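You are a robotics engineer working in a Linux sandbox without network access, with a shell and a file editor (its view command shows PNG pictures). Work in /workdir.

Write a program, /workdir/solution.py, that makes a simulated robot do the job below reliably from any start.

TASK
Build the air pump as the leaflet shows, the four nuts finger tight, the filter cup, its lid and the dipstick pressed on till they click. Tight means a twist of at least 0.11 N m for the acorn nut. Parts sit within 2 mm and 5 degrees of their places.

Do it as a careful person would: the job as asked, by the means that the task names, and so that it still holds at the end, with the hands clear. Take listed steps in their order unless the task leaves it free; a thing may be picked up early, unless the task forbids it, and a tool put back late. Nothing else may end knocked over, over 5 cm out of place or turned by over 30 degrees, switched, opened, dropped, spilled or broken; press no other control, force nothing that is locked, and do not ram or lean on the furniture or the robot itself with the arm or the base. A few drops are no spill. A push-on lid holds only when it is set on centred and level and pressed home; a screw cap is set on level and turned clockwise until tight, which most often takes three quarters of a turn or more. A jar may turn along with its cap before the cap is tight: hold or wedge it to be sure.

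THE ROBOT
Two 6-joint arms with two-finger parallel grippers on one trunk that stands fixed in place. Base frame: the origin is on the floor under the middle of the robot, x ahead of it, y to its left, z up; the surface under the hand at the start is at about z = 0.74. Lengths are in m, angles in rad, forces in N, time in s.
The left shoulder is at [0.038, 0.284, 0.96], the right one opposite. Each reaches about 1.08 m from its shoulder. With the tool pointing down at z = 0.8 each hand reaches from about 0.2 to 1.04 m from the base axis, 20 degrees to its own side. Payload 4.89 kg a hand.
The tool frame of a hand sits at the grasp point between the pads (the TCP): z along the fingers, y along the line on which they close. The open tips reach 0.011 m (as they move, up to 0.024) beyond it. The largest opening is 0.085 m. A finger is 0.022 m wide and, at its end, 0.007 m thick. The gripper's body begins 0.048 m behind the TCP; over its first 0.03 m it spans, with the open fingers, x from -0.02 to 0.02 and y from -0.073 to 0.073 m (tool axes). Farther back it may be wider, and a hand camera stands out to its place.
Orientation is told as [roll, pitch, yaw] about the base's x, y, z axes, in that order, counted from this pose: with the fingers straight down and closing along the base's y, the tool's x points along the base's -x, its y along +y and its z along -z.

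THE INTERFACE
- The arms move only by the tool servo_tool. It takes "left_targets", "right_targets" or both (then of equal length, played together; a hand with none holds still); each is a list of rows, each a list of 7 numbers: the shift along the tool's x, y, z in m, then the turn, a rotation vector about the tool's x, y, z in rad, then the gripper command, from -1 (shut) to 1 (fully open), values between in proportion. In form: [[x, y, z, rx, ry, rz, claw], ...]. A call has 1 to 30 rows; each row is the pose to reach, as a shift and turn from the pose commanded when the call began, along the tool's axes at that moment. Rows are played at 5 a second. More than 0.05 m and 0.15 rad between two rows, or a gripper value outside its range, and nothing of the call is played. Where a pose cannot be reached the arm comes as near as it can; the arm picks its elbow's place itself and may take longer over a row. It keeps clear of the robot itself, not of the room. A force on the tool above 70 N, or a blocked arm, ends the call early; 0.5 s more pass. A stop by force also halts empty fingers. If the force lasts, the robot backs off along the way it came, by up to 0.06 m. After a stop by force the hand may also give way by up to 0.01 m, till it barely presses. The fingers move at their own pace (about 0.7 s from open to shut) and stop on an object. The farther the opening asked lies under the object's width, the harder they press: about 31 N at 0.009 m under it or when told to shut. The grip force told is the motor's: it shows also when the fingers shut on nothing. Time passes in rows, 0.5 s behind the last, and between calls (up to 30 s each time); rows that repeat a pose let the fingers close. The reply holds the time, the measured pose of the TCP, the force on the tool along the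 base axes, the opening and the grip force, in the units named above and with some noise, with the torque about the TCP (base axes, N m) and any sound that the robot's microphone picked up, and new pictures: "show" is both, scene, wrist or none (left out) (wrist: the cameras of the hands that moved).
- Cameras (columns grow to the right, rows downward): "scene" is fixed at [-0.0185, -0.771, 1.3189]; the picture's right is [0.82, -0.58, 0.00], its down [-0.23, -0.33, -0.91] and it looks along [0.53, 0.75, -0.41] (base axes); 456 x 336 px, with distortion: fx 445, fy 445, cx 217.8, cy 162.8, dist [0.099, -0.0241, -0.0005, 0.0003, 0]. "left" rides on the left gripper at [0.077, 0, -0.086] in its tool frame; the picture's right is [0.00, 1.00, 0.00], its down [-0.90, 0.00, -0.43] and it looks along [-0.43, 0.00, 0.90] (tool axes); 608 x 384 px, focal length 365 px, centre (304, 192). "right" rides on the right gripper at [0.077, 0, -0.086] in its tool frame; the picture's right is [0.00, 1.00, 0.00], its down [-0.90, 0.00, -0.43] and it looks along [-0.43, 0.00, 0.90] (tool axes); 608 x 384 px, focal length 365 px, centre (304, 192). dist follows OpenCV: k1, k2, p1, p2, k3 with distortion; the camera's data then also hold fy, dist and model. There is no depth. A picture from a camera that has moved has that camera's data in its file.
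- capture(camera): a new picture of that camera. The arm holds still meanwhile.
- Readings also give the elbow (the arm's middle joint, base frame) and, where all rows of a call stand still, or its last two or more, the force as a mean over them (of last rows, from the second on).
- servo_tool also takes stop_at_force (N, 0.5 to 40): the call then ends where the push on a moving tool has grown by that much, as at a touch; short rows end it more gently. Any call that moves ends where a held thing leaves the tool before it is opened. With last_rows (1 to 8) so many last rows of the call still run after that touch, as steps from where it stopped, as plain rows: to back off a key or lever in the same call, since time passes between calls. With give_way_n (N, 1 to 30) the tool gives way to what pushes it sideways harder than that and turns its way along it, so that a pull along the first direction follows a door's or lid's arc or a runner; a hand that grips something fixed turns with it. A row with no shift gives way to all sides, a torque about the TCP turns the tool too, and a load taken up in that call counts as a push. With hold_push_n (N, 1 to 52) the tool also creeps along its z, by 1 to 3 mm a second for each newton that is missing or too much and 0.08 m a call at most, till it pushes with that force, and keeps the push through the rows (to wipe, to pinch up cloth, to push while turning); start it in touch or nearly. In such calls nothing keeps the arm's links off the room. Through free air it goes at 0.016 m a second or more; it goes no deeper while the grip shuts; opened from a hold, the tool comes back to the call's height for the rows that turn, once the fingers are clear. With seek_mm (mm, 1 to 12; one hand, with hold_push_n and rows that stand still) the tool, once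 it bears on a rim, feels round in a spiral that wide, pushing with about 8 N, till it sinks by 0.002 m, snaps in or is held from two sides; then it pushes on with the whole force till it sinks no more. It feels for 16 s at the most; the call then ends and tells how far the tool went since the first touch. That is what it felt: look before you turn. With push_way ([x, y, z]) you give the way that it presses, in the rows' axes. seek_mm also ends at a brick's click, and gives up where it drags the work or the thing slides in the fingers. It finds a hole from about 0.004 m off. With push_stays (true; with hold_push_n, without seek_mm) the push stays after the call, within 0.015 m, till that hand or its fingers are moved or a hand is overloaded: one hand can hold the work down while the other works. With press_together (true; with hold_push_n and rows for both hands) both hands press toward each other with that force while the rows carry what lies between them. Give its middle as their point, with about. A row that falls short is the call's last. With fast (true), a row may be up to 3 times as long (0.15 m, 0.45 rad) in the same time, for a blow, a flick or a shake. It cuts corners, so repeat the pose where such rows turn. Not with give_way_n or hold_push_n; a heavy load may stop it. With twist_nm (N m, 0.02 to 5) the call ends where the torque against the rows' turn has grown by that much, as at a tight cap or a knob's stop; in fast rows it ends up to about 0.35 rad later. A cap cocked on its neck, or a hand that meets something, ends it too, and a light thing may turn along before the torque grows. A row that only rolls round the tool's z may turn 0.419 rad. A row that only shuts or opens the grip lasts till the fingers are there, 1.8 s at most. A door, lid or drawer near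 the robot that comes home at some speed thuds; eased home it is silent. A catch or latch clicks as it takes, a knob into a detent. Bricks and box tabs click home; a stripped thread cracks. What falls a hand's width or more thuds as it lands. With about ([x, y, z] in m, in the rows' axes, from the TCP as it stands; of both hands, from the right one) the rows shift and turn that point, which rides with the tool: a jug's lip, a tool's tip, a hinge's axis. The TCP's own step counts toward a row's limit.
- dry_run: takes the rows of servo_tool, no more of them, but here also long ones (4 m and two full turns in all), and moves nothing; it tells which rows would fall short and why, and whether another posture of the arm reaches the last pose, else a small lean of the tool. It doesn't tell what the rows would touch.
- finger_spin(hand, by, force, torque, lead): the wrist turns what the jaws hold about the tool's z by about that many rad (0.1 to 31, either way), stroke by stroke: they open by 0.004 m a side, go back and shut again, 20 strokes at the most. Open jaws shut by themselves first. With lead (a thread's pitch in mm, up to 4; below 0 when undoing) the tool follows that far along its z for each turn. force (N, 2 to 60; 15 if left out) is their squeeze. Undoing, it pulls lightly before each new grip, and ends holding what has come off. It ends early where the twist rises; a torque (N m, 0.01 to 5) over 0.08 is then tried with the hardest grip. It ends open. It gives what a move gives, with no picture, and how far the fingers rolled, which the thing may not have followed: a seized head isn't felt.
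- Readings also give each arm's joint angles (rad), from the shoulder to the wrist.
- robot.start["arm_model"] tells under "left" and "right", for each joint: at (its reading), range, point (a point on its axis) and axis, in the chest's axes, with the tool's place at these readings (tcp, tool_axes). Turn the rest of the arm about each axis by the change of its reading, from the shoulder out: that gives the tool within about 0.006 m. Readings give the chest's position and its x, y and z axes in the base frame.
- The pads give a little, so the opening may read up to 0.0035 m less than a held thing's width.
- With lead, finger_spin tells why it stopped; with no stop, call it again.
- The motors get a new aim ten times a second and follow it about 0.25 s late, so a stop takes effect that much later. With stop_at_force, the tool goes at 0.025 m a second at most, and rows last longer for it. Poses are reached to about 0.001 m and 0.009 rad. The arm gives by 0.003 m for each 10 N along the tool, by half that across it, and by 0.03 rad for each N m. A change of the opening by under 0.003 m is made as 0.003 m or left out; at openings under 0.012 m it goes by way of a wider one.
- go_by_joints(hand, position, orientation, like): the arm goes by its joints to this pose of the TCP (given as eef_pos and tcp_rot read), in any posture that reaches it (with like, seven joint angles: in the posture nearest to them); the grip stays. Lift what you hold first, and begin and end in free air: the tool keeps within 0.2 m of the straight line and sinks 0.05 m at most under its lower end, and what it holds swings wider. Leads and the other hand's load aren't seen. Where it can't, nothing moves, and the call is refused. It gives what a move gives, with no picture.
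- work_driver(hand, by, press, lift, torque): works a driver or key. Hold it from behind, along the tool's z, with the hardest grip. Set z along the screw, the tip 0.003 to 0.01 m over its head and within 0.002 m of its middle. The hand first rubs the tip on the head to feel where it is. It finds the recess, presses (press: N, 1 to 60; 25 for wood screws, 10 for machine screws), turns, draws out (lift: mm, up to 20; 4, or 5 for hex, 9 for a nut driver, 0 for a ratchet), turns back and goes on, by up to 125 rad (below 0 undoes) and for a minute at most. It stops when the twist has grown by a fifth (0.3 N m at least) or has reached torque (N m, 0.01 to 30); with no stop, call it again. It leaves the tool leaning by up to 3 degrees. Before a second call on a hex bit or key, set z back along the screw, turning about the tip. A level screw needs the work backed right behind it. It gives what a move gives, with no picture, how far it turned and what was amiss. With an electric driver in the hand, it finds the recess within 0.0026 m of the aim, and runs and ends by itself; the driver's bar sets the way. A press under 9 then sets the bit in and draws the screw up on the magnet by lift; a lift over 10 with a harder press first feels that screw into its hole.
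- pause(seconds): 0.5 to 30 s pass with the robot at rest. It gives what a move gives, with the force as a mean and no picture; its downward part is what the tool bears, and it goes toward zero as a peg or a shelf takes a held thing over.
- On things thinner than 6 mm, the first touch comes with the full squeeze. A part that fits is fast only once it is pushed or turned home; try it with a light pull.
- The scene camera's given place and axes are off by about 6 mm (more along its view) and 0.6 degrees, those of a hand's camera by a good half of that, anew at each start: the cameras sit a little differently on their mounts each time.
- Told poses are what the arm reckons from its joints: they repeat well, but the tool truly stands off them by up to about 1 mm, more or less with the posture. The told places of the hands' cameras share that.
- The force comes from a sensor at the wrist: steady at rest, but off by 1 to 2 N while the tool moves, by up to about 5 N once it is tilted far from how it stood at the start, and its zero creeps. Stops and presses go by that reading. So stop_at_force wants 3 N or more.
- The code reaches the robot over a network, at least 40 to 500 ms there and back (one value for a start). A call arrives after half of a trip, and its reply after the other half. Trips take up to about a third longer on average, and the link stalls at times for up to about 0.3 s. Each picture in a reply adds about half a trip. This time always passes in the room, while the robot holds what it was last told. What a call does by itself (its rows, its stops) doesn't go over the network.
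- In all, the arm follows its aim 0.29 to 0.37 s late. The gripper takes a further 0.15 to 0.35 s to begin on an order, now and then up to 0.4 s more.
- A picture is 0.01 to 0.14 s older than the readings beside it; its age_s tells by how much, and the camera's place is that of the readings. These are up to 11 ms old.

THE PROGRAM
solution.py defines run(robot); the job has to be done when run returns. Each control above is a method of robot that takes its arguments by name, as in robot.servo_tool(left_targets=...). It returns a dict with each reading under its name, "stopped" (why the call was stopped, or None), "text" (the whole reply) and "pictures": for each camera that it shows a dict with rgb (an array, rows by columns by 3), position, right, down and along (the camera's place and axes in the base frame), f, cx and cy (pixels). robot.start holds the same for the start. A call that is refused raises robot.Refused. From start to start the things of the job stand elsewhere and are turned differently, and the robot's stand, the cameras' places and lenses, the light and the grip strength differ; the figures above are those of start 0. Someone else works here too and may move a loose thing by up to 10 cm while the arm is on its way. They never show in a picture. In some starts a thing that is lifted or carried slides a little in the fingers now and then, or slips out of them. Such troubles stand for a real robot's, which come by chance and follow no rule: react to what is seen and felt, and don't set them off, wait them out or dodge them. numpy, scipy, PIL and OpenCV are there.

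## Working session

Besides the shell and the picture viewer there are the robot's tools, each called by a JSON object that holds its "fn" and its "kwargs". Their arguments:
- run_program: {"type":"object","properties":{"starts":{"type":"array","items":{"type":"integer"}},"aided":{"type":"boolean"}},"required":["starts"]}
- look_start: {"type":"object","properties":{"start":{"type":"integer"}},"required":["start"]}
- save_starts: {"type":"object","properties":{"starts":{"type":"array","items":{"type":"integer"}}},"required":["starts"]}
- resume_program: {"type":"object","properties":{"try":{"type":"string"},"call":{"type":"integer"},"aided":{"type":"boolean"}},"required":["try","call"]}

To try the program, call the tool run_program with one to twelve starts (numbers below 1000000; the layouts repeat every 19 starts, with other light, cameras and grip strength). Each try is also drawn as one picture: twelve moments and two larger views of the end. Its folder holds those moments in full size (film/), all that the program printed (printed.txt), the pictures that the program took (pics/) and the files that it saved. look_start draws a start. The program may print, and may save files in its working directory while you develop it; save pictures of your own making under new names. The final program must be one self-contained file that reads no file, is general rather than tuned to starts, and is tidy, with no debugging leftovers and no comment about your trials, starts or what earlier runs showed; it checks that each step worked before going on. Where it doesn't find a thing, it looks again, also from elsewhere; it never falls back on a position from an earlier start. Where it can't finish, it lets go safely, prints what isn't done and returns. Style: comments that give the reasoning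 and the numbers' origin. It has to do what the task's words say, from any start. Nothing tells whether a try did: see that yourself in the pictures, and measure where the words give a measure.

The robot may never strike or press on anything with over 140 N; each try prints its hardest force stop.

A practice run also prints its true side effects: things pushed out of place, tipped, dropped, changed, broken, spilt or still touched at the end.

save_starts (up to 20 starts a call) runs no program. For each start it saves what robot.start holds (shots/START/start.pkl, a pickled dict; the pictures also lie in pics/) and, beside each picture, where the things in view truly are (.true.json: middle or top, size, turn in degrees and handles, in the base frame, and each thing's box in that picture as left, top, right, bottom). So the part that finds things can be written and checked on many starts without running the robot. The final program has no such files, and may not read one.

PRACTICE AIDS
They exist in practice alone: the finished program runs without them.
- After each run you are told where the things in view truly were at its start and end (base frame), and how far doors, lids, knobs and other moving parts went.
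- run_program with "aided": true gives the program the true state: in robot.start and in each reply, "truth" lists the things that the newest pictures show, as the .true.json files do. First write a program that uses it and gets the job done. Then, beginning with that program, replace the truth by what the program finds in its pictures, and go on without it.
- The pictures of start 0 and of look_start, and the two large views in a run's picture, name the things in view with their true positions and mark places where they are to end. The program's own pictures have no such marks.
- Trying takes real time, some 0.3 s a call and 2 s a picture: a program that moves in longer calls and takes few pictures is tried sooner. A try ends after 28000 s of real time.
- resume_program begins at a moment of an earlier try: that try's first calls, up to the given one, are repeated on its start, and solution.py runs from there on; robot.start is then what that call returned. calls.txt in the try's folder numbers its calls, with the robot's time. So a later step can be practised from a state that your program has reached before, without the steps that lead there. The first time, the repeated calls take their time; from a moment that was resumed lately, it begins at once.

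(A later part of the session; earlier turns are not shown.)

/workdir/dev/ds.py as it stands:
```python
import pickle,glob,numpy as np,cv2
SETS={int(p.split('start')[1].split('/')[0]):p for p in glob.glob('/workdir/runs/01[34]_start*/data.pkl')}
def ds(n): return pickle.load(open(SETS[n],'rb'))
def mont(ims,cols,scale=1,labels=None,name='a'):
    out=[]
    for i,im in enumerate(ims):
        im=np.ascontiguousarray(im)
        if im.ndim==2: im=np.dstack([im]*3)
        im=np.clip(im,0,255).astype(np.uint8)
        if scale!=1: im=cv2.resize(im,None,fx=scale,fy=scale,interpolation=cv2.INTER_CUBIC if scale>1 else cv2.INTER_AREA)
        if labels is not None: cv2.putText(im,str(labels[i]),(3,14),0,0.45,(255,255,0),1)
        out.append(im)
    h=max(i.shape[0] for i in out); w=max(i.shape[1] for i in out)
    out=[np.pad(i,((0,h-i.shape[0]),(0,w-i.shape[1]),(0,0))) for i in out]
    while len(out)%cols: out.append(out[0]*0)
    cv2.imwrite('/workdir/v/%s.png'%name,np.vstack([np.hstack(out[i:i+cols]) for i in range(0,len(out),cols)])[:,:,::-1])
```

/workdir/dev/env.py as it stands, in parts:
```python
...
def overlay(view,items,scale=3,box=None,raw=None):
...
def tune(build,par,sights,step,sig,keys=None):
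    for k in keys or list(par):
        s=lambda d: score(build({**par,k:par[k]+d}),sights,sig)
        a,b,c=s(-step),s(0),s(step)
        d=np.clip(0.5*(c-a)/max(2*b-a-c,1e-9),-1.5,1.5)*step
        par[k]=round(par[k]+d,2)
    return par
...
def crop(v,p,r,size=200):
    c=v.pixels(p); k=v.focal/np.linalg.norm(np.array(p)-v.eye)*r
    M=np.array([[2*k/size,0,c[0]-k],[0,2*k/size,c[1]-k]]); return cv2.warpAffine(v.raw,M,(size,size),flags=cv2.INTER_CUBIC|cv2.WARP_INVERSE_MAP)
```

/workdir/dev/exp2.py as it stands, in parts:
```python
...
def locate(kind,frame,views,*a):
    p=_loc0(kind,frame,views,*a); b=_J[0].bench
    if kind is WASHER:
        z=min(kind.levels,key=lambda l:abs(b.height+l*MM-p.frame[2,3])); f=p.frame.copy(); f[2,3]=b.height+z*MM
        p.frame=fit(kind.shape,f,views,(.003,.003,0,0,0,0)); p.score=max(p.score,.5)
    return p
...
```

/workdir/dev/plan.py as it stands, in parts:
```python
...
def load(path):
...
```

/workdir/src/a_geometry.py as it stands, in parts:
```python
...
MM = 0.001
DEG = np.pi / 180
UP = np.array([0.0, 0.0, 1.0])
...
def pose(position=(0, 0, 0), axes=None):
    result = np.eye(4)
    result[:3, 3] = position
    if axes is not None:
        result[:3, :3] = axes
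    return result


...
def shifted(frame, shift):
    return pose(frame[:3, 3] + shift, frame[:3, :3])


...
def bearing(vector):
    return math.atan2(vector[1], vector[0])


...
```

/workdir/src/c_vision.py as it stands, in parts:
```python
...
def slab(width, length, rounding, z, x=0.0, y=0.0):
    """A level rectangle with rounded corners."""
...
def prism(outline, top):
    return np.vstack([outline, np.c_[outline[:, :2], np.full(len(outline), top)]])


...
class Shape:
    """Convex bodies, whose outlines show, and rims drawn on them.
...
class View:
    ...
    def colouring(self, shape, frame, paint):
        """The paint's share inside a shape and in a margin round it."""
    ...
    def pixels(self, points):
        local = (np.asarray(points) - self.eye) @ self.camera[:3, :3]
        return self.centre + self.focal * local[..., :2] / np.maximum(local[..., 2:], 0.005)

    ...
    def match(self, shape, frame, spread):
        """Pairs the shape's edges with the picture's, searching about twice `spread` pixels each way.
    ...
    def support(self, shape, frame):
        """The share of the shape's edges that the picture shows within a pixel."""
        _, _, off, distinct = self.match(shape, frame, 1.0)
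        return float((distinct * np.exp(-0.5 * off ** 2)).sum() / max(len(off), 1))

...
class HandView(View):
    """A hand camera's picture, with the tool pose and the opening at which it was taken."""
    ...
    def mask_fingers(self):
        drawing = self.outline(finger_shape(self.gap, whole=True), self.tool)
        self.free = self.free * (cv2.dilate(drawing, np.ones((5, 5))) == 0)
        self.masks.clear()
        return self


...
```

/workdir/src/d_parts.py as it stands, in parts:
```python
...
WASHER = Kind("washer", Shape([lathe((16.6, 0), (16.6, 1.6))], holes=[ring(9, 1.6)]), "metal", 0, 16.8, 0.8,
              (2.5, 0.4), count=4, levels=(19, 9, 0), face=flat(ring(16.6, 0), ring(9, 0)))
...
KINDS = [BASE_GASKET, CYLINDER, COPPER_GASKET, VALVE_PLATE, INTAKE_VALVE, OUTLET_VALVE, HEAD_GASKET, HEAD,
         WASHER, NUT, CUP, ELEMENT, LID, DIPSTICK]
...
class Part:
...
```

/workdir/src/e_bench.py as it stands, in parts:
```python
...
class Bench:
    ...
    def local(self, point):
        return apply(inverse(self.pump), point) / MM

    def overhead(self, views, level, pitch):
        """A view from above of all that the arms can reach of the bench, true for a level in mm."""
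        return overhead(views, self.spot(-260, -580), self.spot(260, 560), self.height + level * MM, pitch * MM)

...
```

```bash
cd /workdir; grep -h PINCH runs/026_*/log.txt | awk '{$1="";$2="";print}' | sort -k1,1 -k2,2 -k4,4n | cut -c1-150; grep -h "EXP failed" runs/026_*/log.txt | cut -c1-160
```

```text
  base_gasket hold F 1 under 3.0 margin 3.0 lean 0 slow 0 | tip -1.0 cant 0.0 push 1->0 tip 0.3 gap 54.5 (0N) -> 54.5 (0N) no
  base_gasket hold F 8 under 10.0 margin 2.0 lean 0 slow 1 | tip -0.7 cant 0.2 push 8->8 tip 0.3 gap 45.6 (3N) -> 45.6 (0N) no
  base_gasket hold F 14 under 3.0 margin 2.0 lean 20 slow 1 | tip -0.5 cant -0.1 push 14->12 tip -0.5 gap 57.6 (20N) -> 57.6 (20N) OK
  base_gasket hold F 25 under 10.0 margin 2.0 lean 0 slow 0 | tip -0.8 cant -0.1 push 25->24 tip -0.6 gap 52.8 (22N) -> 46.4 (0N) no
  base_gasket hold F 25 under 3.0 margin 2.0 lean 0 slow 1 | tip -0.7 cant 0.0 push 25->10 tip -0.6 gap 56.0 (2N) -> 54.8 (0N) no
  base_gasket plain F 1 under 1.0 margin 6.0 lean 0 slow 0 | tip -1.0 cant 0.2 push 0->8 tip -0.9 gap 58.0 (2N) -> 57.2 (0N) no
  base_gasket plain F 4 under 2.0 margin 3.0 lean 20 slow 0 | tip -0.6 cant 0.1 push 6->7 tip -0.5 gap 57.6 (6N) -> 57.6 (5N) no
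  base_gasket plain F 8 under 10.0 margin 6.0 lean 0 slow 1 | tip -0.7 cant 0.2 push 9->23 tip -0.5 gap 51.2 (17N) -> 48.4 (0N) no
  base_gasket plain F 14 under 1.0 margin 6.0 lean 0 slow 1 | tip -0.8 cant 0.2 push 13->22 tip -0.8 gap 57.2 (8N) -> 58.0 (0N) no
  base_gasket plain F 14 under 10.0 margin 6.0 lean 0 slow 0 | tip -1.1 cant -0.1 push 14->26 tip -0.5 gap 53.2 (21N) -> 45.2 (0N) no
  head_gasket hold F 1 under 1.0 margin 3.0 lean 0 slow 0 | tip -0.3 cant 0.2 push 1->1 tip -0.2 gap 57.5 (0N) -> 57.2 (0N) no
  head_gasket hold F 1 under 1.0 margin 6.0 lean 20 slow 1 | tip 0.1 cant -0.1 push 1->-0 tip 0.1 gap 57.5 (9N) -> 57.5 (8N) no
  head_gasket hold F 1 under 10.0 margin 6.0 lean 0 slow 1 | tip -0.6 cant -0.1 push 1->4 tip 0.6 gap 43.5 (0N) -> 47.9 (0N) no
  head_gasket hold F 1 under 10.0 margin 6.0 lean 0 slow 1 | tip -0.6 cant 0.0 push 1->-0 tip 0.7 gap 48.3 (0N) -> 48.3 (0N) no
  head_gasket hold F 4 under 1.0 margin 3.0 lean 20 slow 1 | tip -0.0 cant 0.0 push 4->4 tip 0.4 gap 57.5 (8N) -> 57.5 (8N) no
  head_gasket hold F 4 under 10.0 margin 6.0 lean 8 slow 0 | tip -0.5 cant 0.0 push 4->4 tip -0.4 gap 57.5 (24N) -> 57.5 (25N) OK
  head_gasket hold F 8 under 2.0 margin 3.0 lean 0 slow 1 | tip -0.7 cant -0.1 push 8->7 tip -0.4 gap 56.7 (3N) -> 55.9 (0N) no
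  head_gasket hold F 14 under 2.0 margin 3.0 lean 0 slow 0 | tip -0.4 cant -0.1 push 14->2 tip 0.4 gap 56.1 (0N) -> 55.8 (0N) no
  head_gasket hold F 25 under 1.0 margin 2.0 lean 20 slow 0 | tip 0.1 cant -0.1 push 25->24 tip 0.1 gap 57.5 (29N) -> 56.8 (0N) no
  head_gasket hold F 25 under 1.0 margin 3.0 lean 0 slow 0 | tip -0.4 cant -0.2 push 25->5 tip 0.5 gap 55.1 (6N) -> 58.5 (0N) no
  head_gasket hold F 25 under 1.0 margin 3.0 lean 8 slow 0 | tip -0.4 cant 0.1 push 25->28 tip -0.3 gap 58.1 (13N) -> 57.2 (0N) no
  head_gasket hold F 25 under 10.0 margin 3.0 lean 0 slow 0 | tip -0.2 cant -0.3 push 25->28 tip -0.2 gap 52.0 (20N) -> 45.9 (0N) no
  head_gasket hold F 25 under 2.0 margin 2.0 lean 0 slow 0 | tip -0.5 cant 0.2 push 25->10 tip -0.7 gap 58.1 (3N) -> 56.4 (0N) no
  head_gasket hold F 25 under 3.0 margin 6.0 lean 0 slow 0 | tip -0.6 cant 0.0 push 25->28 tip -0.3 gap 55.6 (11N) -> 55.1 (0N) no
  head_gasket plain F 4 under 3.0 margin 3.0 lean 20 slow 0 | tip 0.1 cant 0.4 push 3->7 tip -0.2 gap 57.5 (17N) -> 57.5 (16N) OK
  head_gasket plain F 8 under 10.0 margin 6.0 lean 0 slow 1 | tip -0.7 cant -0.1 push 9->24 tip -0.2 gap 52.0 (19N) -> 48.3 (0N) no
  head_gasket plain F 14 under 10.0 margin 2.0 lean 0 slow 1 | tip -0.5 cant -0.1 push 16->22 tip -0.1 gap 49.6 (20N) -> 47.9 (0N) no
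  head_gasket plain F 14 under 10.0 margin 6.0 lean 0 slow 1 | tip -0.7 cant 0.2 push 14->28 tip -0.3 gap 51.6 (18N) -> 48.9 (0N) no
  head_gasket plain F 14 under 2.0 margin 6.0 lean 8 slow 0 | tip -0.4 cant 0.0 push 13->9 tip -0.5 gap 57.5 (4N) -> 46.7 (0N) no
  head_gasket plain F 14 under 3.0 margin 6.0 lean 20 slow 0 | tip -0.2 cant 0.0 push 15->11 tip 0.1 gap 57.5 (17N) -> 57.5 (17N) OK
  lost None
  lost None
  lost None
  lost None
  lost {'name': 'stud washer', 'centre': [0.395, -0.256, 0.741], 'size': [0.017, 0.017, 0.002], 'yaw': 168.0, 'tilt': 180, 'foot_top_z': [0.74, 0.742]
  washer hold F 1 under 1.0 margin 6.0 lean 0 slow 0 | tip -0.2 cant 0.1 push 1->3 tip -0.1 gap 16.8 (2N) -> 15.7 (0N) no
  washer hold F 1 under 10.0 margin 6.0 lean 0 slow 0 | tip -0.8 cant 0.1 push 1->-0 tip 1.7 gap 7.6 (0N) -> 7.6 (0N) no
  washer hold F 1 under 2.0 margin 2.0 lean 0 slow 0 | tip -0.2 cant 0.2 push 1->-0 tip 2.0 gap 15.1 (0N) -> 15.1 (0N) no
  washer hold F 1 under 2.0 margin 6.0 lean 20 slow 1 | tip 0.4 cant -0.2 push 1->1 tip 0.3 gap 16.8 (18N) -> 16.8 (18N) OK
  washer hold F 4 under 1.0 margin 2.0 lean 20 slow 0 | tip -0.0 cant 0.0 push 4->1 tip 0.3 gap 16.5 (2N) -> 15.7 (0N) no
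  washer hold F 4 under 1.0 margin 3.0 lean 0 slow 1 | tip -0.6 cant -0.2 push 4->3 tip -0.3 gap 16.8 (4N) -> 15.2 (0N) no
  washer hold F 4 under 10.0 margin 2.0 lean 0 slow 1 | tip -0.3 cant 0.0 push 4->1 tip 2.5 gap 6.8 (0N) -> 6.8 (0N) no
  washer hold F 4 under 10.0 margin 2.0 lean 0 slow 1 | tip -0.4 cant 0.1 push 4->-0 tip 2.3 gap 2.8 (0N) -> 7.6 (0N) no
  washer hold F 4 under 2.0 margin 2.0 lean 8 slow 1 | tip -0.5 cant 0.0 push 4->3 tip -0.4 gap 16.4 (20N) -> 14.9 (0N) no
  washer hold F 4 under 2.0 margin 3.0 lean 8 slow 1 | tip -0.2 cant 0.2 push 4->4 tip -0.2 gap 16.3 (17N) -> 16.3 (17N) OK
  washer hold F 4 under 3.0 margin 2.0 lean 0 slow 0 | tip -0.2 cant 0.2 push 4->5 tip 2.3 gap 11.2 (4N) -> 14.0 (0N) no
  washer hold F 4 under 3.0 margin 2.0 lean 0 slow 1 | tip -0.8 cant 0.0 push 4->-0 tip 1.7 gap 14.0 (0N) -> 14.0 (0N) no
  washer hold F 4 under 3.0 margin 3.0 lean 0 slow 0 | tip -0.3 cant 0.1 push 4->2 tip -0.1 gap 16.3 (18N) -> 16.3 (18N) no
  washer hold F 8 under 10.0 margin 2.0 lean 8 slow 0 | tip -0.2 cant -0.2 push 8->6 tip -0.2 gap 16.3 (29N) -> 16.3 (28N) no
  washer hold F 8 under 10.0 margin 3.0 lean 8 slow 1 | tip -0.1 cant 0.0 push 8->9 tip -0.0 gap 16.3 (28N) -> 16.3 (27N) OK
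  washer hold F 8 under 2.0 margin 2.0 lean 0 slow 0 | tip -0.3 cant -0.1 push 8->4 tip -0.3 gap 16.7 (17N) -> 15.2 (1N) no
  washer hold F 8 under 2.0 margin 3.0 lean 0 slow 0 | tip -0.3 cant -0.1 push 8->6 tip -0.4 gap 16.8 (18N) -> 16.3 (17N) OK
  washer hold F 8 under 3.0 margin 2.0 lean 8 slow 1 | tip -0.3 cant 0.0 push 8->9 tip -0.3 gap 16.8 (18N) -> 16.8 (18N) OK
  washer hold F 14 under 3.0 margin 2.0 lean 0 slow 0 | tip -0.3 cant 0.0 push 14->16 tip 0.0 gap 16.0 (19N) -> 8.7 (0N) no
  washer hold F 14 under 3.0 margin 2.0 lean 8 slow 1 | tip -0.4 cant -0.1 push 14->15 tip -0.3 gap 16.8 (20N) -> 14.0 (0N) no
  washer hold F 25 under 1.0 margin 6.0 lean 0 slow 0 | tip -0.3 cant 0.0 push 25->25 tip -0.6 gap 16.7 (33N) -> 16.0 (0N) no
  washer hold F 25 under 10.0 margin 2.0 lean 8 slow 1 | tip -0.1 cant 0.0 push 25->24 tip -0.0 gap 16.5 (26N) -> 6.7 (0N) no
  washer hold F 25 under 3.0 margin 6.0 lean 0 slow 1 | tip -0.2 cant 0.0 push 25->25 tip -0.3 gap 16.7 (18N) -> 16.3 (17N) OK
  washer plain F 1 under 10.0 margin 2.0 lean 0 slow 0 | tip -0.4 cant 0.0 push 0->0 tip 1.9 gap 7.3 (0N) -> 7.3 (0N) no
  washer plain F 1 under 2.0 margin 2.0 lean 0 slow 0 | tip -0.8 cant -0.2 push -0->1 tip 1.8 gap 14.4 (0N) -> 14.4 (0N) no
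  washer plain F 1 under 3.0 margin 2.0 lean 8 slow 1 | tip -0.3 cant 0.1 push 0->0 tip -0.1 gap 16.4 (18N) -> 16.4 (19N) OK
  washer plain F 1 under 3.0 margin 3.0 lean 20 slow 0 | tip 0.2 cant -0.1 push 0->6 tip 2.5 gap 14.1 (0N) -> 14.1 (0N) no
  washer plain F 1 under 3.0 margin 3.0 lean 20 slow 1 | tip 0.2 cant -0.1 push 0->4 tip 2.4 gap 7.6 (0N) -> 13.7 (0N) no
  washer plain F 4 under 10.0 margin 3.0 lean 0 slow 1 | tip -0.1 cant 0.0 push 6->6 tip 0.1 gap 16.8 (28N) -> 16.8 (28N) OK
  washer plain F 4 under 10.0 margin 6.0 lean 0 slow 0 | tip -0.1 cant 0.0 push 5->1 tip 2.2 gap 6.1 (0N) -> 6.1 (0N) no
  washer plain F 4 under 2.0 margin 3.0 lean 0 slow 1 | tip -0.2 cant -0.0 push 5->6 tip -0.0 gap 16.3 (19N) -> 16.3 (18N) OK
  washer plain F 4 under 3.0 margin 2.0 lean 0 slow 0 | tip -0.1 cant -0.1 push 3->3 tip -0.1 gap 16.8 (18N) -> 16.3 (17N) OK
  washer plain F 4 under 3.0 margin 3.0 lean 20 slow 0 | tip -0.1 cant 0.1 push 3->3 tip -0.1 gap 16.7 (17N) -> 16.7 (17N) OK
  washer plain F 4 under 3.0 margin 3.0 lean 20 slow 1 | tip 0.1 cant 0.0 push 3->10 tip 2.1 gap 14.0 (0N) -> 14.0 (0N) no
  washer plain F 4 under 3.0 margin 6.0 lean 0 slow 1 | tip -0.7 cant -0.1 push 3->12 tip 1.6 gap 10.5 (2N) -> 10.8 (0N) no
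  washer plain F 4 under 3.0 margin 6.0 lean 8 slow 1 | tip 0.1 cant 0.1 push 3->7 tip 0.2 gap 16.5 (16N) -> 14.0 (0N) no
  washer plain F 8 under 1.0 margin 2.0 lean 0 slow 0 | tip -0.1 cant 0.2 push 9->-0 tip -0.1 gap 16.8 (2N) -> 16.8 (2N) no
  washer plain F 8 under 1.0 margin 2.0 lean 0 slow 0 | tip -0.3 cant -0.0 push 8->8 tip -0.2 gap 16.7 (7N) -> 14.4 (0N) no
  washer plain F 8 under 10.0 margin 3.0 lean 20 slow 1 | tip 0.1 cant -0.1 push 9->8 tip 0.0 gap 16.8 (26N) -> 16.8 (26N) OK
  washer plain F 8 under 2.0 margin 2.0 lean 0 slow 0 | tip -0.3 cant 0.0 push 7->7 tip -0.2 gap 16.8 (19N) -> 16.8 (18N) OK
  washer plain F 8 under 2.0 margin 3.0 lean 0 slow 0 | tip -0.5 cant -0.1 push 8->11 tip -0.3 gap 16.4 (20N) -> 14.4 (0N) no
  washer plain F 8 under 2.0 margin 3.0 lean 0 slow 1 | tip -0.3 cant -0.0 push 8->11 tip 0.0 gap 16.3 (18N) -> 14.8 (0N) no
  washer plain F 8 under 2.0 margin 3.0 lean 20 slow 0 | tip 0.3 cant 0.0 push 10->3 tip 2.0 gap 15.1 (0N) -> 14.8 (0N) no
  washer plain F 8 under 2.0 margin 3.0 lean 20 slow 1 | tip -0.0 cant -0.1 push 7->9 tip 0.6 gap 15.9 (9N) -> 13.2 (0N) no
  washer plain F 14 under 1.0 margin 2.0 lean 20 slow 1 | tip -0.1 cant 0.1 push 15->14 tip -0.5 gap 26.5 (0N) -> 16.5 (2N) no
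  washer plain F 14 under 1.0 margin 3.0 lean 0 slow 0 | tip -0.3 cant -0.2 push 13->15 tip -0.5 gap 16.8 (43N) -> 15.6 (0N) no
  washer plain F 14 under 1.0 margin 6.0 lean 0 slow 1 | tip -0.7 cant -0.1 push 15->17 tip -0.6 gap 17.3 (0N) -> 15.7 (0N) no
  washer plain F 14 under 1.0 margin 6.0 lean 20 slow 0 | tip 0.1 cant 0.2 push 13->16 tip -0.0 gap 15.9 (10N) -> 12.8 (0N) no
  washer plain F 14 under 2.0 margin 2.0 lean 0 slow 1 | tip -0.8 cant 0.0 push 15->15 tip -0.9 gap 16.7 (17N) -> 16.7 (18N) no
  washer plain F 14 under 2.0 margin 6.0 lean 0 slow 0 | tip -0.2 cant 0.1 push 15->15 tip -0.2 gap 16.8 (18N) -> 9.5 (0N) no
  washer plain F 14 under 3.0 margin 2.0 lean 0 slow 0 | tip -0.6 cant -0.3 push 14->14 tip -0.7 gap 16.8 (16N) -> 16.8 (20N) no
  washer plain F 14 under 3.0 margin 3.0 lean 0 slow 0 | tip -0.3 cant -0.1 push 15->15 tip -0.3 gap 16.8 (19N) -> 9.9 (0N) no
  washer plain F 14 under 3.0 margin 3.0 lean 8 slow 0 | tip -0.2 cant 0.0 push 15->15 tip -0.2 gap 16.8 (16N) -> 10.4 (0N) no
  washer plain F 14 under 3.0 margin 6.0 lean 0 slow 1 | tip -0.3 cant 0.1 push 15->18 tip 0.1 gap 16.5 (17N) -> 13.2 (0N) no
  washer plain F 25 under 1.0 margin 2.0 lean 20 slow 1 | tip 0.2 cant 0.2 push 25->26 tip -0.1 gap 22.1 (0N) -> 16.3 (2N) no
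  washer plain F 25 under 1.0 margin 6.0 lean 0 slow 1 | tip -0.4 cant 0.0 push 25->2 tip -0.2 gap 16.5 (2N) -> 15.1 (0N) no
  washer plain F 25 under 10.0 margin 2.0 lean 0 slow 1 | tip -0.7 cant -0.1 push 24->26 tip -0.5 gap 16.8 (36N) -> 2.0 (0N) no
  washer plain F 25 under 10.0 margin 3.0 lean 0 slow 1 | tip -0.4 cant 0.2 push 24->25 tip -0.6 gap 16.8 (35N) -> 11.6 (0N) no
  washer plain F 25 under 10.0 margin 6.0 lean 0 slow 0 | tip -0.5 cant -0.0 push 24->26 tip -0.4 gap 16.8 (34N) -> 0.8 (0N) no
  washer plain F 25 under 2.0 margin 2.0 lean 20 slow 0 | tip 0.1 cant -0.1 push 23->5 tip 0.7 gap 13.6 (0N) -> 15.6 (0N) no
  washer plain F 25 under 2.0 margin 3.0 lean 8 slow 1 | tip -0.6 cant 0.1 push 23->26 tip -0.5 gap 16.8 (17N) -> 16.8 (16N) OK
  washer plain F 25 under 2.0 margin 6.0 lean 0 slow 0 | tip -0.3 cant 0.2 push 24->27 tip -0.3 gap 16.8 (17N) -> 10.1 (0N) no
  204.3 EXP failed washer Mishap('the right hand fell short')   File "solution.py", line 1943, in g|    try: r=f(*a,**k)|           ~^^^^^^^^|  File "solution.p
  549.2 EXP failed head gasket Mishap('the left hand has no free way') File "solution.py", line 1695, in put_down|    arm.travel(above @ self.hold.tool, self.so
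```

```bash
cd /workdir
grep -h "  ! " runs/023_*/log.txt | awk '{$1="";print}' | grep -v "! install\|! fetch" | cut -c1-100 | sort | uniq -c | sort -rn | head; cat runs/023_*/printed.txt | cut -c1-90 | sort | uniq -c | sort -rn | head -30; cat dev/t29.py; cat dev/mont.py
```

```text
     12  ! update Mishap the washer is not where it was
      2  ! update Mishap the intake valve is not where it was
      1  ! update Mishap the outlet valve is not where it was
      1  ! update Mishap the dipstick is not where it was
      1  ! update Mishap the acorn nut is not where it was
      1  ! put_down Mishap the right hand was stopped: stopped in row 15 (right hand): the held thing left t
      1  ! put_down Mishap the right hand was stopped: stopped in row 10 (right hand): the held thing left t
      1  ! put_down Mishap the right hand has no free way
      1  ! find Failed no washer is to be seen
      1  ! find Failed no cylinder head is to be seen
     12 Trying again: the washer is not where it was.
     10 Trying again: no camera can be brought to the dipstick.
      7 Trying again: the fingers did not close on the washer.
      6 Not fitted: washer, acorn nut, filter cup, filter element, filter lid, dipstick.
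      5 Stopped: there is no way to grip the washer where it lies.
      3 The pump is built.
      2 Trying again: the left hand was stopped: stopped in row 7 (left hand): the held thing left
      2 Trying again: the intake valve is not where it was.
      1 Trying again: the right hand was stopped: stopped in row 8 (right hand): the held thing le
      1 Trying again: the right hand was stopped: stopped in row 16 (right hand): the held thing l
      1 Trying again: the right hand was stopped: stopped in row 15 (right hand): the held thing l
      1 Trying again: the right hand was stopped: stopped in row 13 (right hand): the held thing l
      1 Trying again: the right hand was stopped: stopped in row 10 (right hand): the held thing l
      1 Trying again: the right hand was stopped: stopped in row 1 (right hand): the held thing le
      1 Trying again: the right hand has no free way.
      1 Trying again: the outlet valve is not where it was.
      1 Trying again: the left hand was stopped: stopped in row 5 (left hand): the held thing left
      1 Trying again: the left hand was stopped: stopped in row 10 (left hand): the held thing lef
      1 Trying again: the dipstick is not where it was.
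      1 Trying again: the acorn nut is not where it was.
      1 Trying again: a finger met something over the acorn nut.
      1 Stopped: the dipstick could not be fitted.
      1 Stopped: the acorn nut could not be fitted.
      1 Stopped: no washer is to be seen.
      1 Stopped: no cylinder head is to be seen.
      1 Not fitted: dipstick.
      1 Not fitted: cylinder head, washer, acorn nut, filter cup, filter element, filter lid, dips
      1 Not fitted: acorn nut, filter cup, filter element, filter lid, dipstick.
from plan import *
for path,kind,at in (('018_start10',NUT,(102,-39)),('018_start12',ELEMENT,(96,-40)),('016_start7',ELEMENT,(102,-55)),('018_start1',NUT,(92,-69))):
    j=load('/workdir/runs/%s/bench.pkl'%path); b=j.bench
    p=min([p for p in b.loose if p.kind is kind],key=lambda p:np.linalg.norm(b.local(p.waist)[:2]-at))
    print(path,kind.name,'axis',bearing(p.frame[:3,2])/DEG if p.lying else None,[(q.kind.name,b.local(q.waist).round()) for q in b.loose if q is not p and math.dist(q.waist,p.waist)<.07])
    b.built=[Part(k,b.pump@pose((0,0,z*MM))) for k,z in ((CYLINDER,86),(HEAD,157.5))]
    S=b.solids([p]); R=[]
    for side,lean,roll in itertools.product(range(0,360,10),range(-45,46,9),(0,-12,12)):
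        ax=tool_axes(side*DEG,lean*DEG)@turn(x=roll*DEG); w=np.ptp(kind.shape.corners@p.frame[:3,:3].T@ax[:,1])/MM
        t=hold_at(p.waist,ax,w,0,2,0).tool
        for a in j.arms:
            if a.strain(t)==np.inf: continue
            c=[S.clearance(moved_balls(t,g))/MM for g in gripper_balls(round(w*MM+.006,3))]+[a.clearance(t,[],S)/MM]
            R.append((min(c[0]+5,*c[1:]),side,lean,roll,a.name,np.round(c)))
    R.sort(key=lambda r:-r[0])
    for sel in (lambda r:r[2]==0 and r[3]==0,lambda r:r[3]==0,lambda r:True): print('   ',[r[1:] for r in R if sel(r)][:2])
import sys,cv2,numpy as np
# usage: mont.py cols scale files...
cols=int(sys.argv[1]); sc=float(sys.argv[2]); fs=sys.argv[3:]
ims=[]
for f in fs:
    im=cv2.imread(f); im=cv2.resize(im,(int(608*sc),int(384*sc)),interpolation=cv2.INTER_CUBIC if sc>1 else cv2.INTER_AREA)
    cv2.putText(im,f.split('/')[-1][:-4],(3,14),0,0.5,(0,255,255),1); ims.append(im)
while len(ims)%cols: ims.append(ims[0]*0)
cv2.imwrite('/workdir/v/a.png',np.vstack([np.hstack(ims[i:i+cols]) for i in range(0,len(ims),cols)]))
```

```bash
cd /workdir && cat > dev/off.py <<'E'
"""offline access to the pictures of a logged run"""
from env import *
K={k.name:k for k in KINDS}
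def run_of(name):
    d='/workdir/runs/%s/'%name; D=pickle.load(open(d+'bench.pkl','rb')); b=Bench(D['pump']); b.fittings=D['fittings']; b.loose=[Part(K[n],f,s) for n,f,s in D['loose']]
    P=pickle.load(open(d+'pics.pkl','rb')); b.D=D
    class Views:
        def __len__(s): return len(P)
        def __getitem__(s,n):
            p=P[n]; a=D['arms'][p['hand']=='right']; early=p['tag'] in('survey','find_pump') and np.abs(p['mount']-a['mount']).max()>1e-9
            v=HandView(p['pic'],p['position']+(a['offset'] if early else 0),p['gap'],a['mount']).mask_fingers(); v.p=p; v.raw=p['pic']['rgb']; v.number=n; return v
    return b,P,Views()
def truth_of(p,kind): return [t for t in p['truth'] or [] if kind.name in t['name']]
def save(rows,name='a'): cv2.imwrite('/workdir/v/%s.png'%name,np.clip(rows,0,255).astype(np.uint8)[...,::-1])
def grid(ims,cols):
    ims=list(ims)
    while len(ims)%cols: ims.append(ims[0]*0)
    return np.vstack([np.hstack(ims[i:i+cols]) for i in range(0,len(ims),cols)])
E
cat > dev/t32.py <<'E'
from off import *
ims=[]
for r in ('023_start95','023_start98','023_start113','023_start111','023_start104','023_start112'):
    b,P,V=run_of(r); board=b.fittings[0][0]; print(r,b.local(board[:3,3]),bearing(board[:3,0])/DEG)
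    t0=[p['t'] for p in P if p['seat'] and p['seat'][0]=='cylinder head'][0]
    vs=[V[n] for n,p in enumerate(P) if p['t']>=t0 and p['hand']=='left' and p['tag'] in('fetch','find','take')][:6]
    c=board[:3,3]; m=overhead(vs,c-(.1,.125,0),c+(.1,.125,0),b.height+.021,.0005); ims.append(m.rgb[:500,:400])
save(grid(ims,3))
E
cd dev && python3 t32.py
```

```text
023_start95 [ -8.26 254.98   4.5 ] 0.16999012389295123
023_start98 [ -7.14 255.55   4.5 ] 0.0816593746362404
023_start113 [ -7.86 255.38   4.5 ] 0.10542138528810195
023_start111 [ -8.34 255.08   4.5 ] 0.07961727846542917
023_start104 [ -7.85 254.5    4.5 ] -0.09891326482042147
023_start112 [ -7.89 255.98   4.5 ] -0.09410546444181696
```

View /workdir/v/a.png

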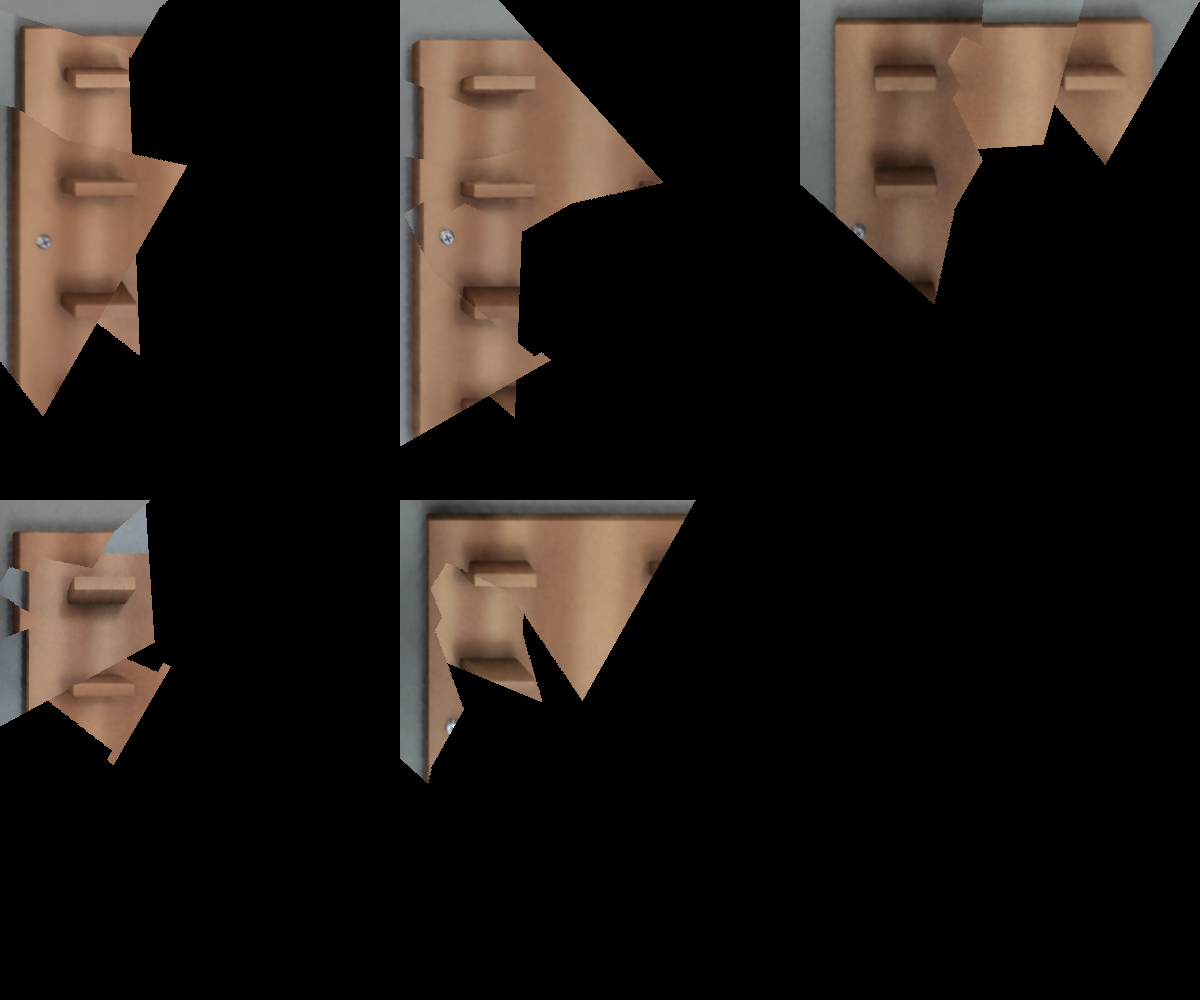

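```bash
cd /workdir/dev && cat > t33.py <<'E'
from off import *
sights=[]; 
for r in ('023_start101','023_start95','023_start113','023_start98','023_start108'):
    b,P,V=run_of(r); board=shifted(b.fittings[0][0],-.0045*UP)
    t0=[p['t'] for p in P if p['seat'] and p['seat'][0]=='cylinder head'][0]
    for n,p in enumerate(P):
        if p['t']>=t0 and p['tag'] in('fetch','find'):
            v=V[n]; px=v.pixels(board[:3,3])
            if 60<px[0]<550 and 30<px[1]<350: sights.append((v,board))
print(len(sights))
def build(p): return Shape([prism(slab(p['l'],p['w'],.1,p['z0'],x=p['x0']+a*p['dx'],y=p['y0']+c*p['dy']+e*p['dr']),p['z1']) for a in(1,-1) for c in(1,-1) for e in(1,-1)],[slab(p['l'],p['w'],.1,p['z1'],x=p['x0']+a*p['dx'],y=p['y0']+c*p['dy']+e*p['dr']) for a in(1,-1) for c in(1,-1) for e in(1,-1)])
def score(shape,sights,sig):
    a=b=0
    for v,f in sights:
        _,_,off,dis=v.match(shape,f,max(sig,1.0)); a+=(dis*np.exp(-.5*(off/sig)**2)).sum(); b+=len(off)
    return a/b
import env; env.score=score
par=dict(l=30,w=7,z0=9,z1=21,x0=0,y0=0,dx=47.5,dy=55,dr=26.5)
for st,sg in ((1.5,3),(1,2),(.7,1.5),(.5,1)): print(tune(build,par,sights,st,sg),score(build(par),sights,1))
save(grid([overlay(v,[(build(par),f)],1,'all') for v,f in sights[:4]],2))
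E
python3 t33.py
```

```text
18
{'l': np.float64(30.22), 'w': np.float64(9.25), 'z0': np.float64(7.73), 'z1': np.float64(19.97), 'x0': np.float64(-0.36), 'y0': np.float64(0.89), 'dx': np.float64(47.6), 'dy': np.float64(57.25), 'dr': np.float64(26.76)} 0.37895415154219697
{'l': np.float64(30.19), 'w': np.float64(8.54), 'z0': np.float64(9.23), 'z1': np.float64(21.47), 'x0': np.float64(-0.4), 'y0': np.float64(-0.61), 'dx': np.float64(47.54), 'dy': np.float64(57.62), 'dr': np.float64(27.21)} 0.451310103575443
{'l': np.float64(30.81), 'w': np.float64(7.49), 'z0': np.float64(9.08), 'z1': np.float64(20.57), 'x0': np.float64(-0.39), 'y0': np.float64(-0.52), 'dx': np.float64(47.63), 'dy': np.float64(57.6), 'dr': np.float64(27.02)} 0.5171562577229389
{'l': np.float64(30.8), 'w': np.float64(6.94), 'z0': np.float64(8.84), 'z1': np.float64(20.57), 'x0': np.float64(-0.41), 'y0': np.float64(-0.34), 'dx': np.float64(47.64), 'dy': np.float64(57.55), 'dr': np.float64(26.89)} 0.5321184123325713
```

View /workdir/v/a.png

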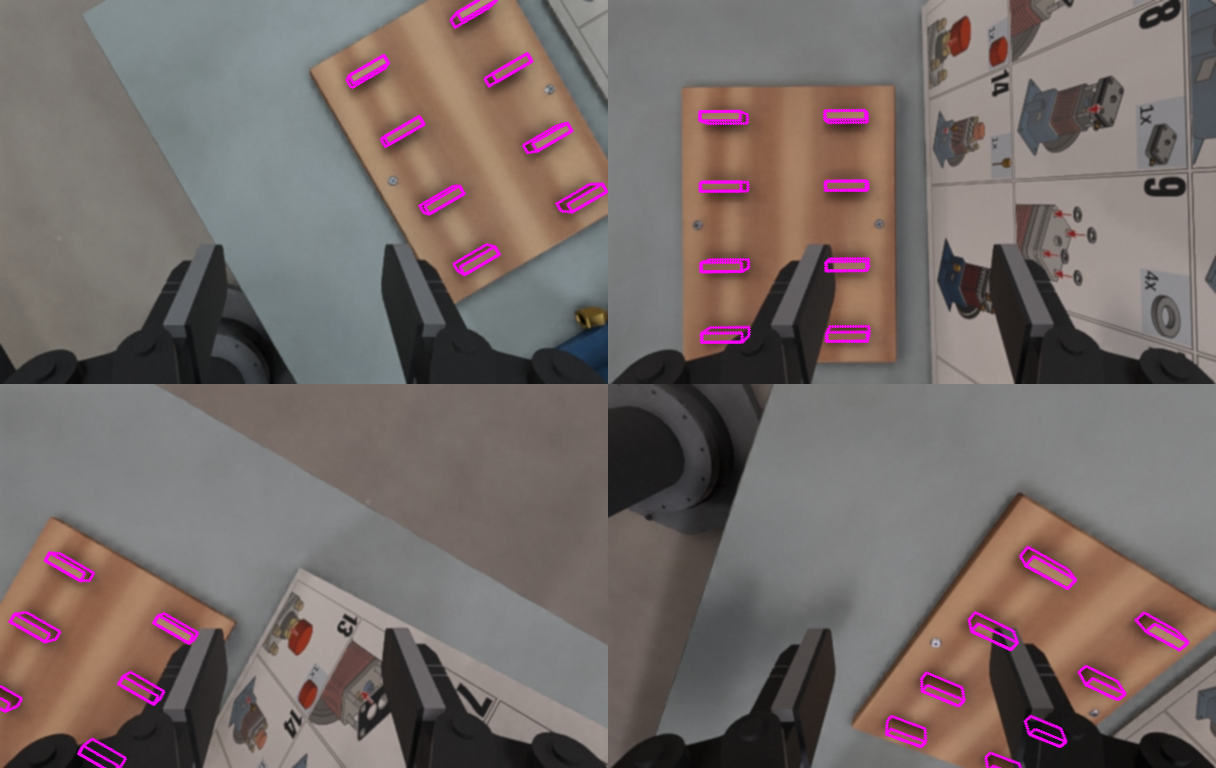

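```bash
cd /workdir/dev && cat > t34.py <<'E'
from off import *
import re
ims=[]
for d in sorted(glob.glob('/workdir/runs/023_*')):
    r=d.split('/')[-1]; T=[float(l.split()[0]) for l in open(d+'/log.txt') if '! update Mishap the washer' in l]
    if not T: continue
    b,P,V=run_of(r)
    for t in T:
        n=min(range(len(P)),key=lambda n:abs(P[n]['t']-t)); v=V[n]
        ws=truth_of(P[n],WASHER); w=min(ws,key=lambda w:np.linalg.norm(v.pixels(w['centre'])-(304,170)))
        f=pose(np.array(w['centre'])-(0,0,.0008)); p=locate(WASHER,f,[v]); 
        print(r,n,P[n]['tag'],b.local(f[:3,3]).round(),'err',(p.frame[:3,3]-f[:3,3])/MM,'score %.2f support %.2f'%(p.score,v.support(WASHER.shape,p.frame)),np.round(v.colouring(WASHER.shape,p.frame,'metal'),2))
        ims.append(crop(v,f[:3,3],.022))
save(grid(ims,6))
E
python3 t34.py
```

```text
023_start100 55 fetch [  51. -193.   16.] err [-0.49  0.04  1.44] score 0.03 support 0.29 [0.08 0.  ]
023_start100 63 take [  48. -293.   21.] err [-0.63 -0.65 -0.26] score 0.63 support 0.63 [0.99 0.  ]
023_start100 65 take [  48. -293.   21.] err [ 1.23  1.43 -2.62] score 0.36 support 0.42 [0.65 0.  ]
023_start100 66 fetch [  48. -293.   21.] err [0.45 0.11 2.33] score 0.82 support 0.82 [1. 0.]
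023_start100 69 fetch [  51. -295.   16.] err [ 0.31 -0.2   0.57] score 0.03 support 0.29 [0.08 0.  ]
023_start103 64 fetch [  45. -211.    9.] err [-0.23 -0.02 -0.9 ] score 0.25 support 0.73 [0.25 0.  ]
023_start106 54 fetch [  50. -240.   16.] err [-0.23 -0.56  0.11] score 0.04 support 0.33 [0.1 0. ]
023_start108 61 fetch [  44. -139.   16.] err [ 0.75  0.09 -0.72] score 0.05 support 0.39 [0.09 0.  ]
023_start111 60 fetch [  45. -195.   19.] err [ 0.2  -0.12 -0.05] score 0.12 support 0.83 [0.1 0. ]
023_start111 66 fetch [  45. -195.   19.] err [-0.08  0.17  0.97] score 0.43 support 0.88 [0.37 0.  ]
023_start112 63 take [ 103. -306.   -0.] err [ 0.8   0.17 -0.92] score 0.93 support 0.93 [1. 1.]
023_start96 64 fetch [ 136. -281.    2.] err [ 0.03 -0.09 -4.57] score 0.92 support 0.92 [1.  0.9]
```

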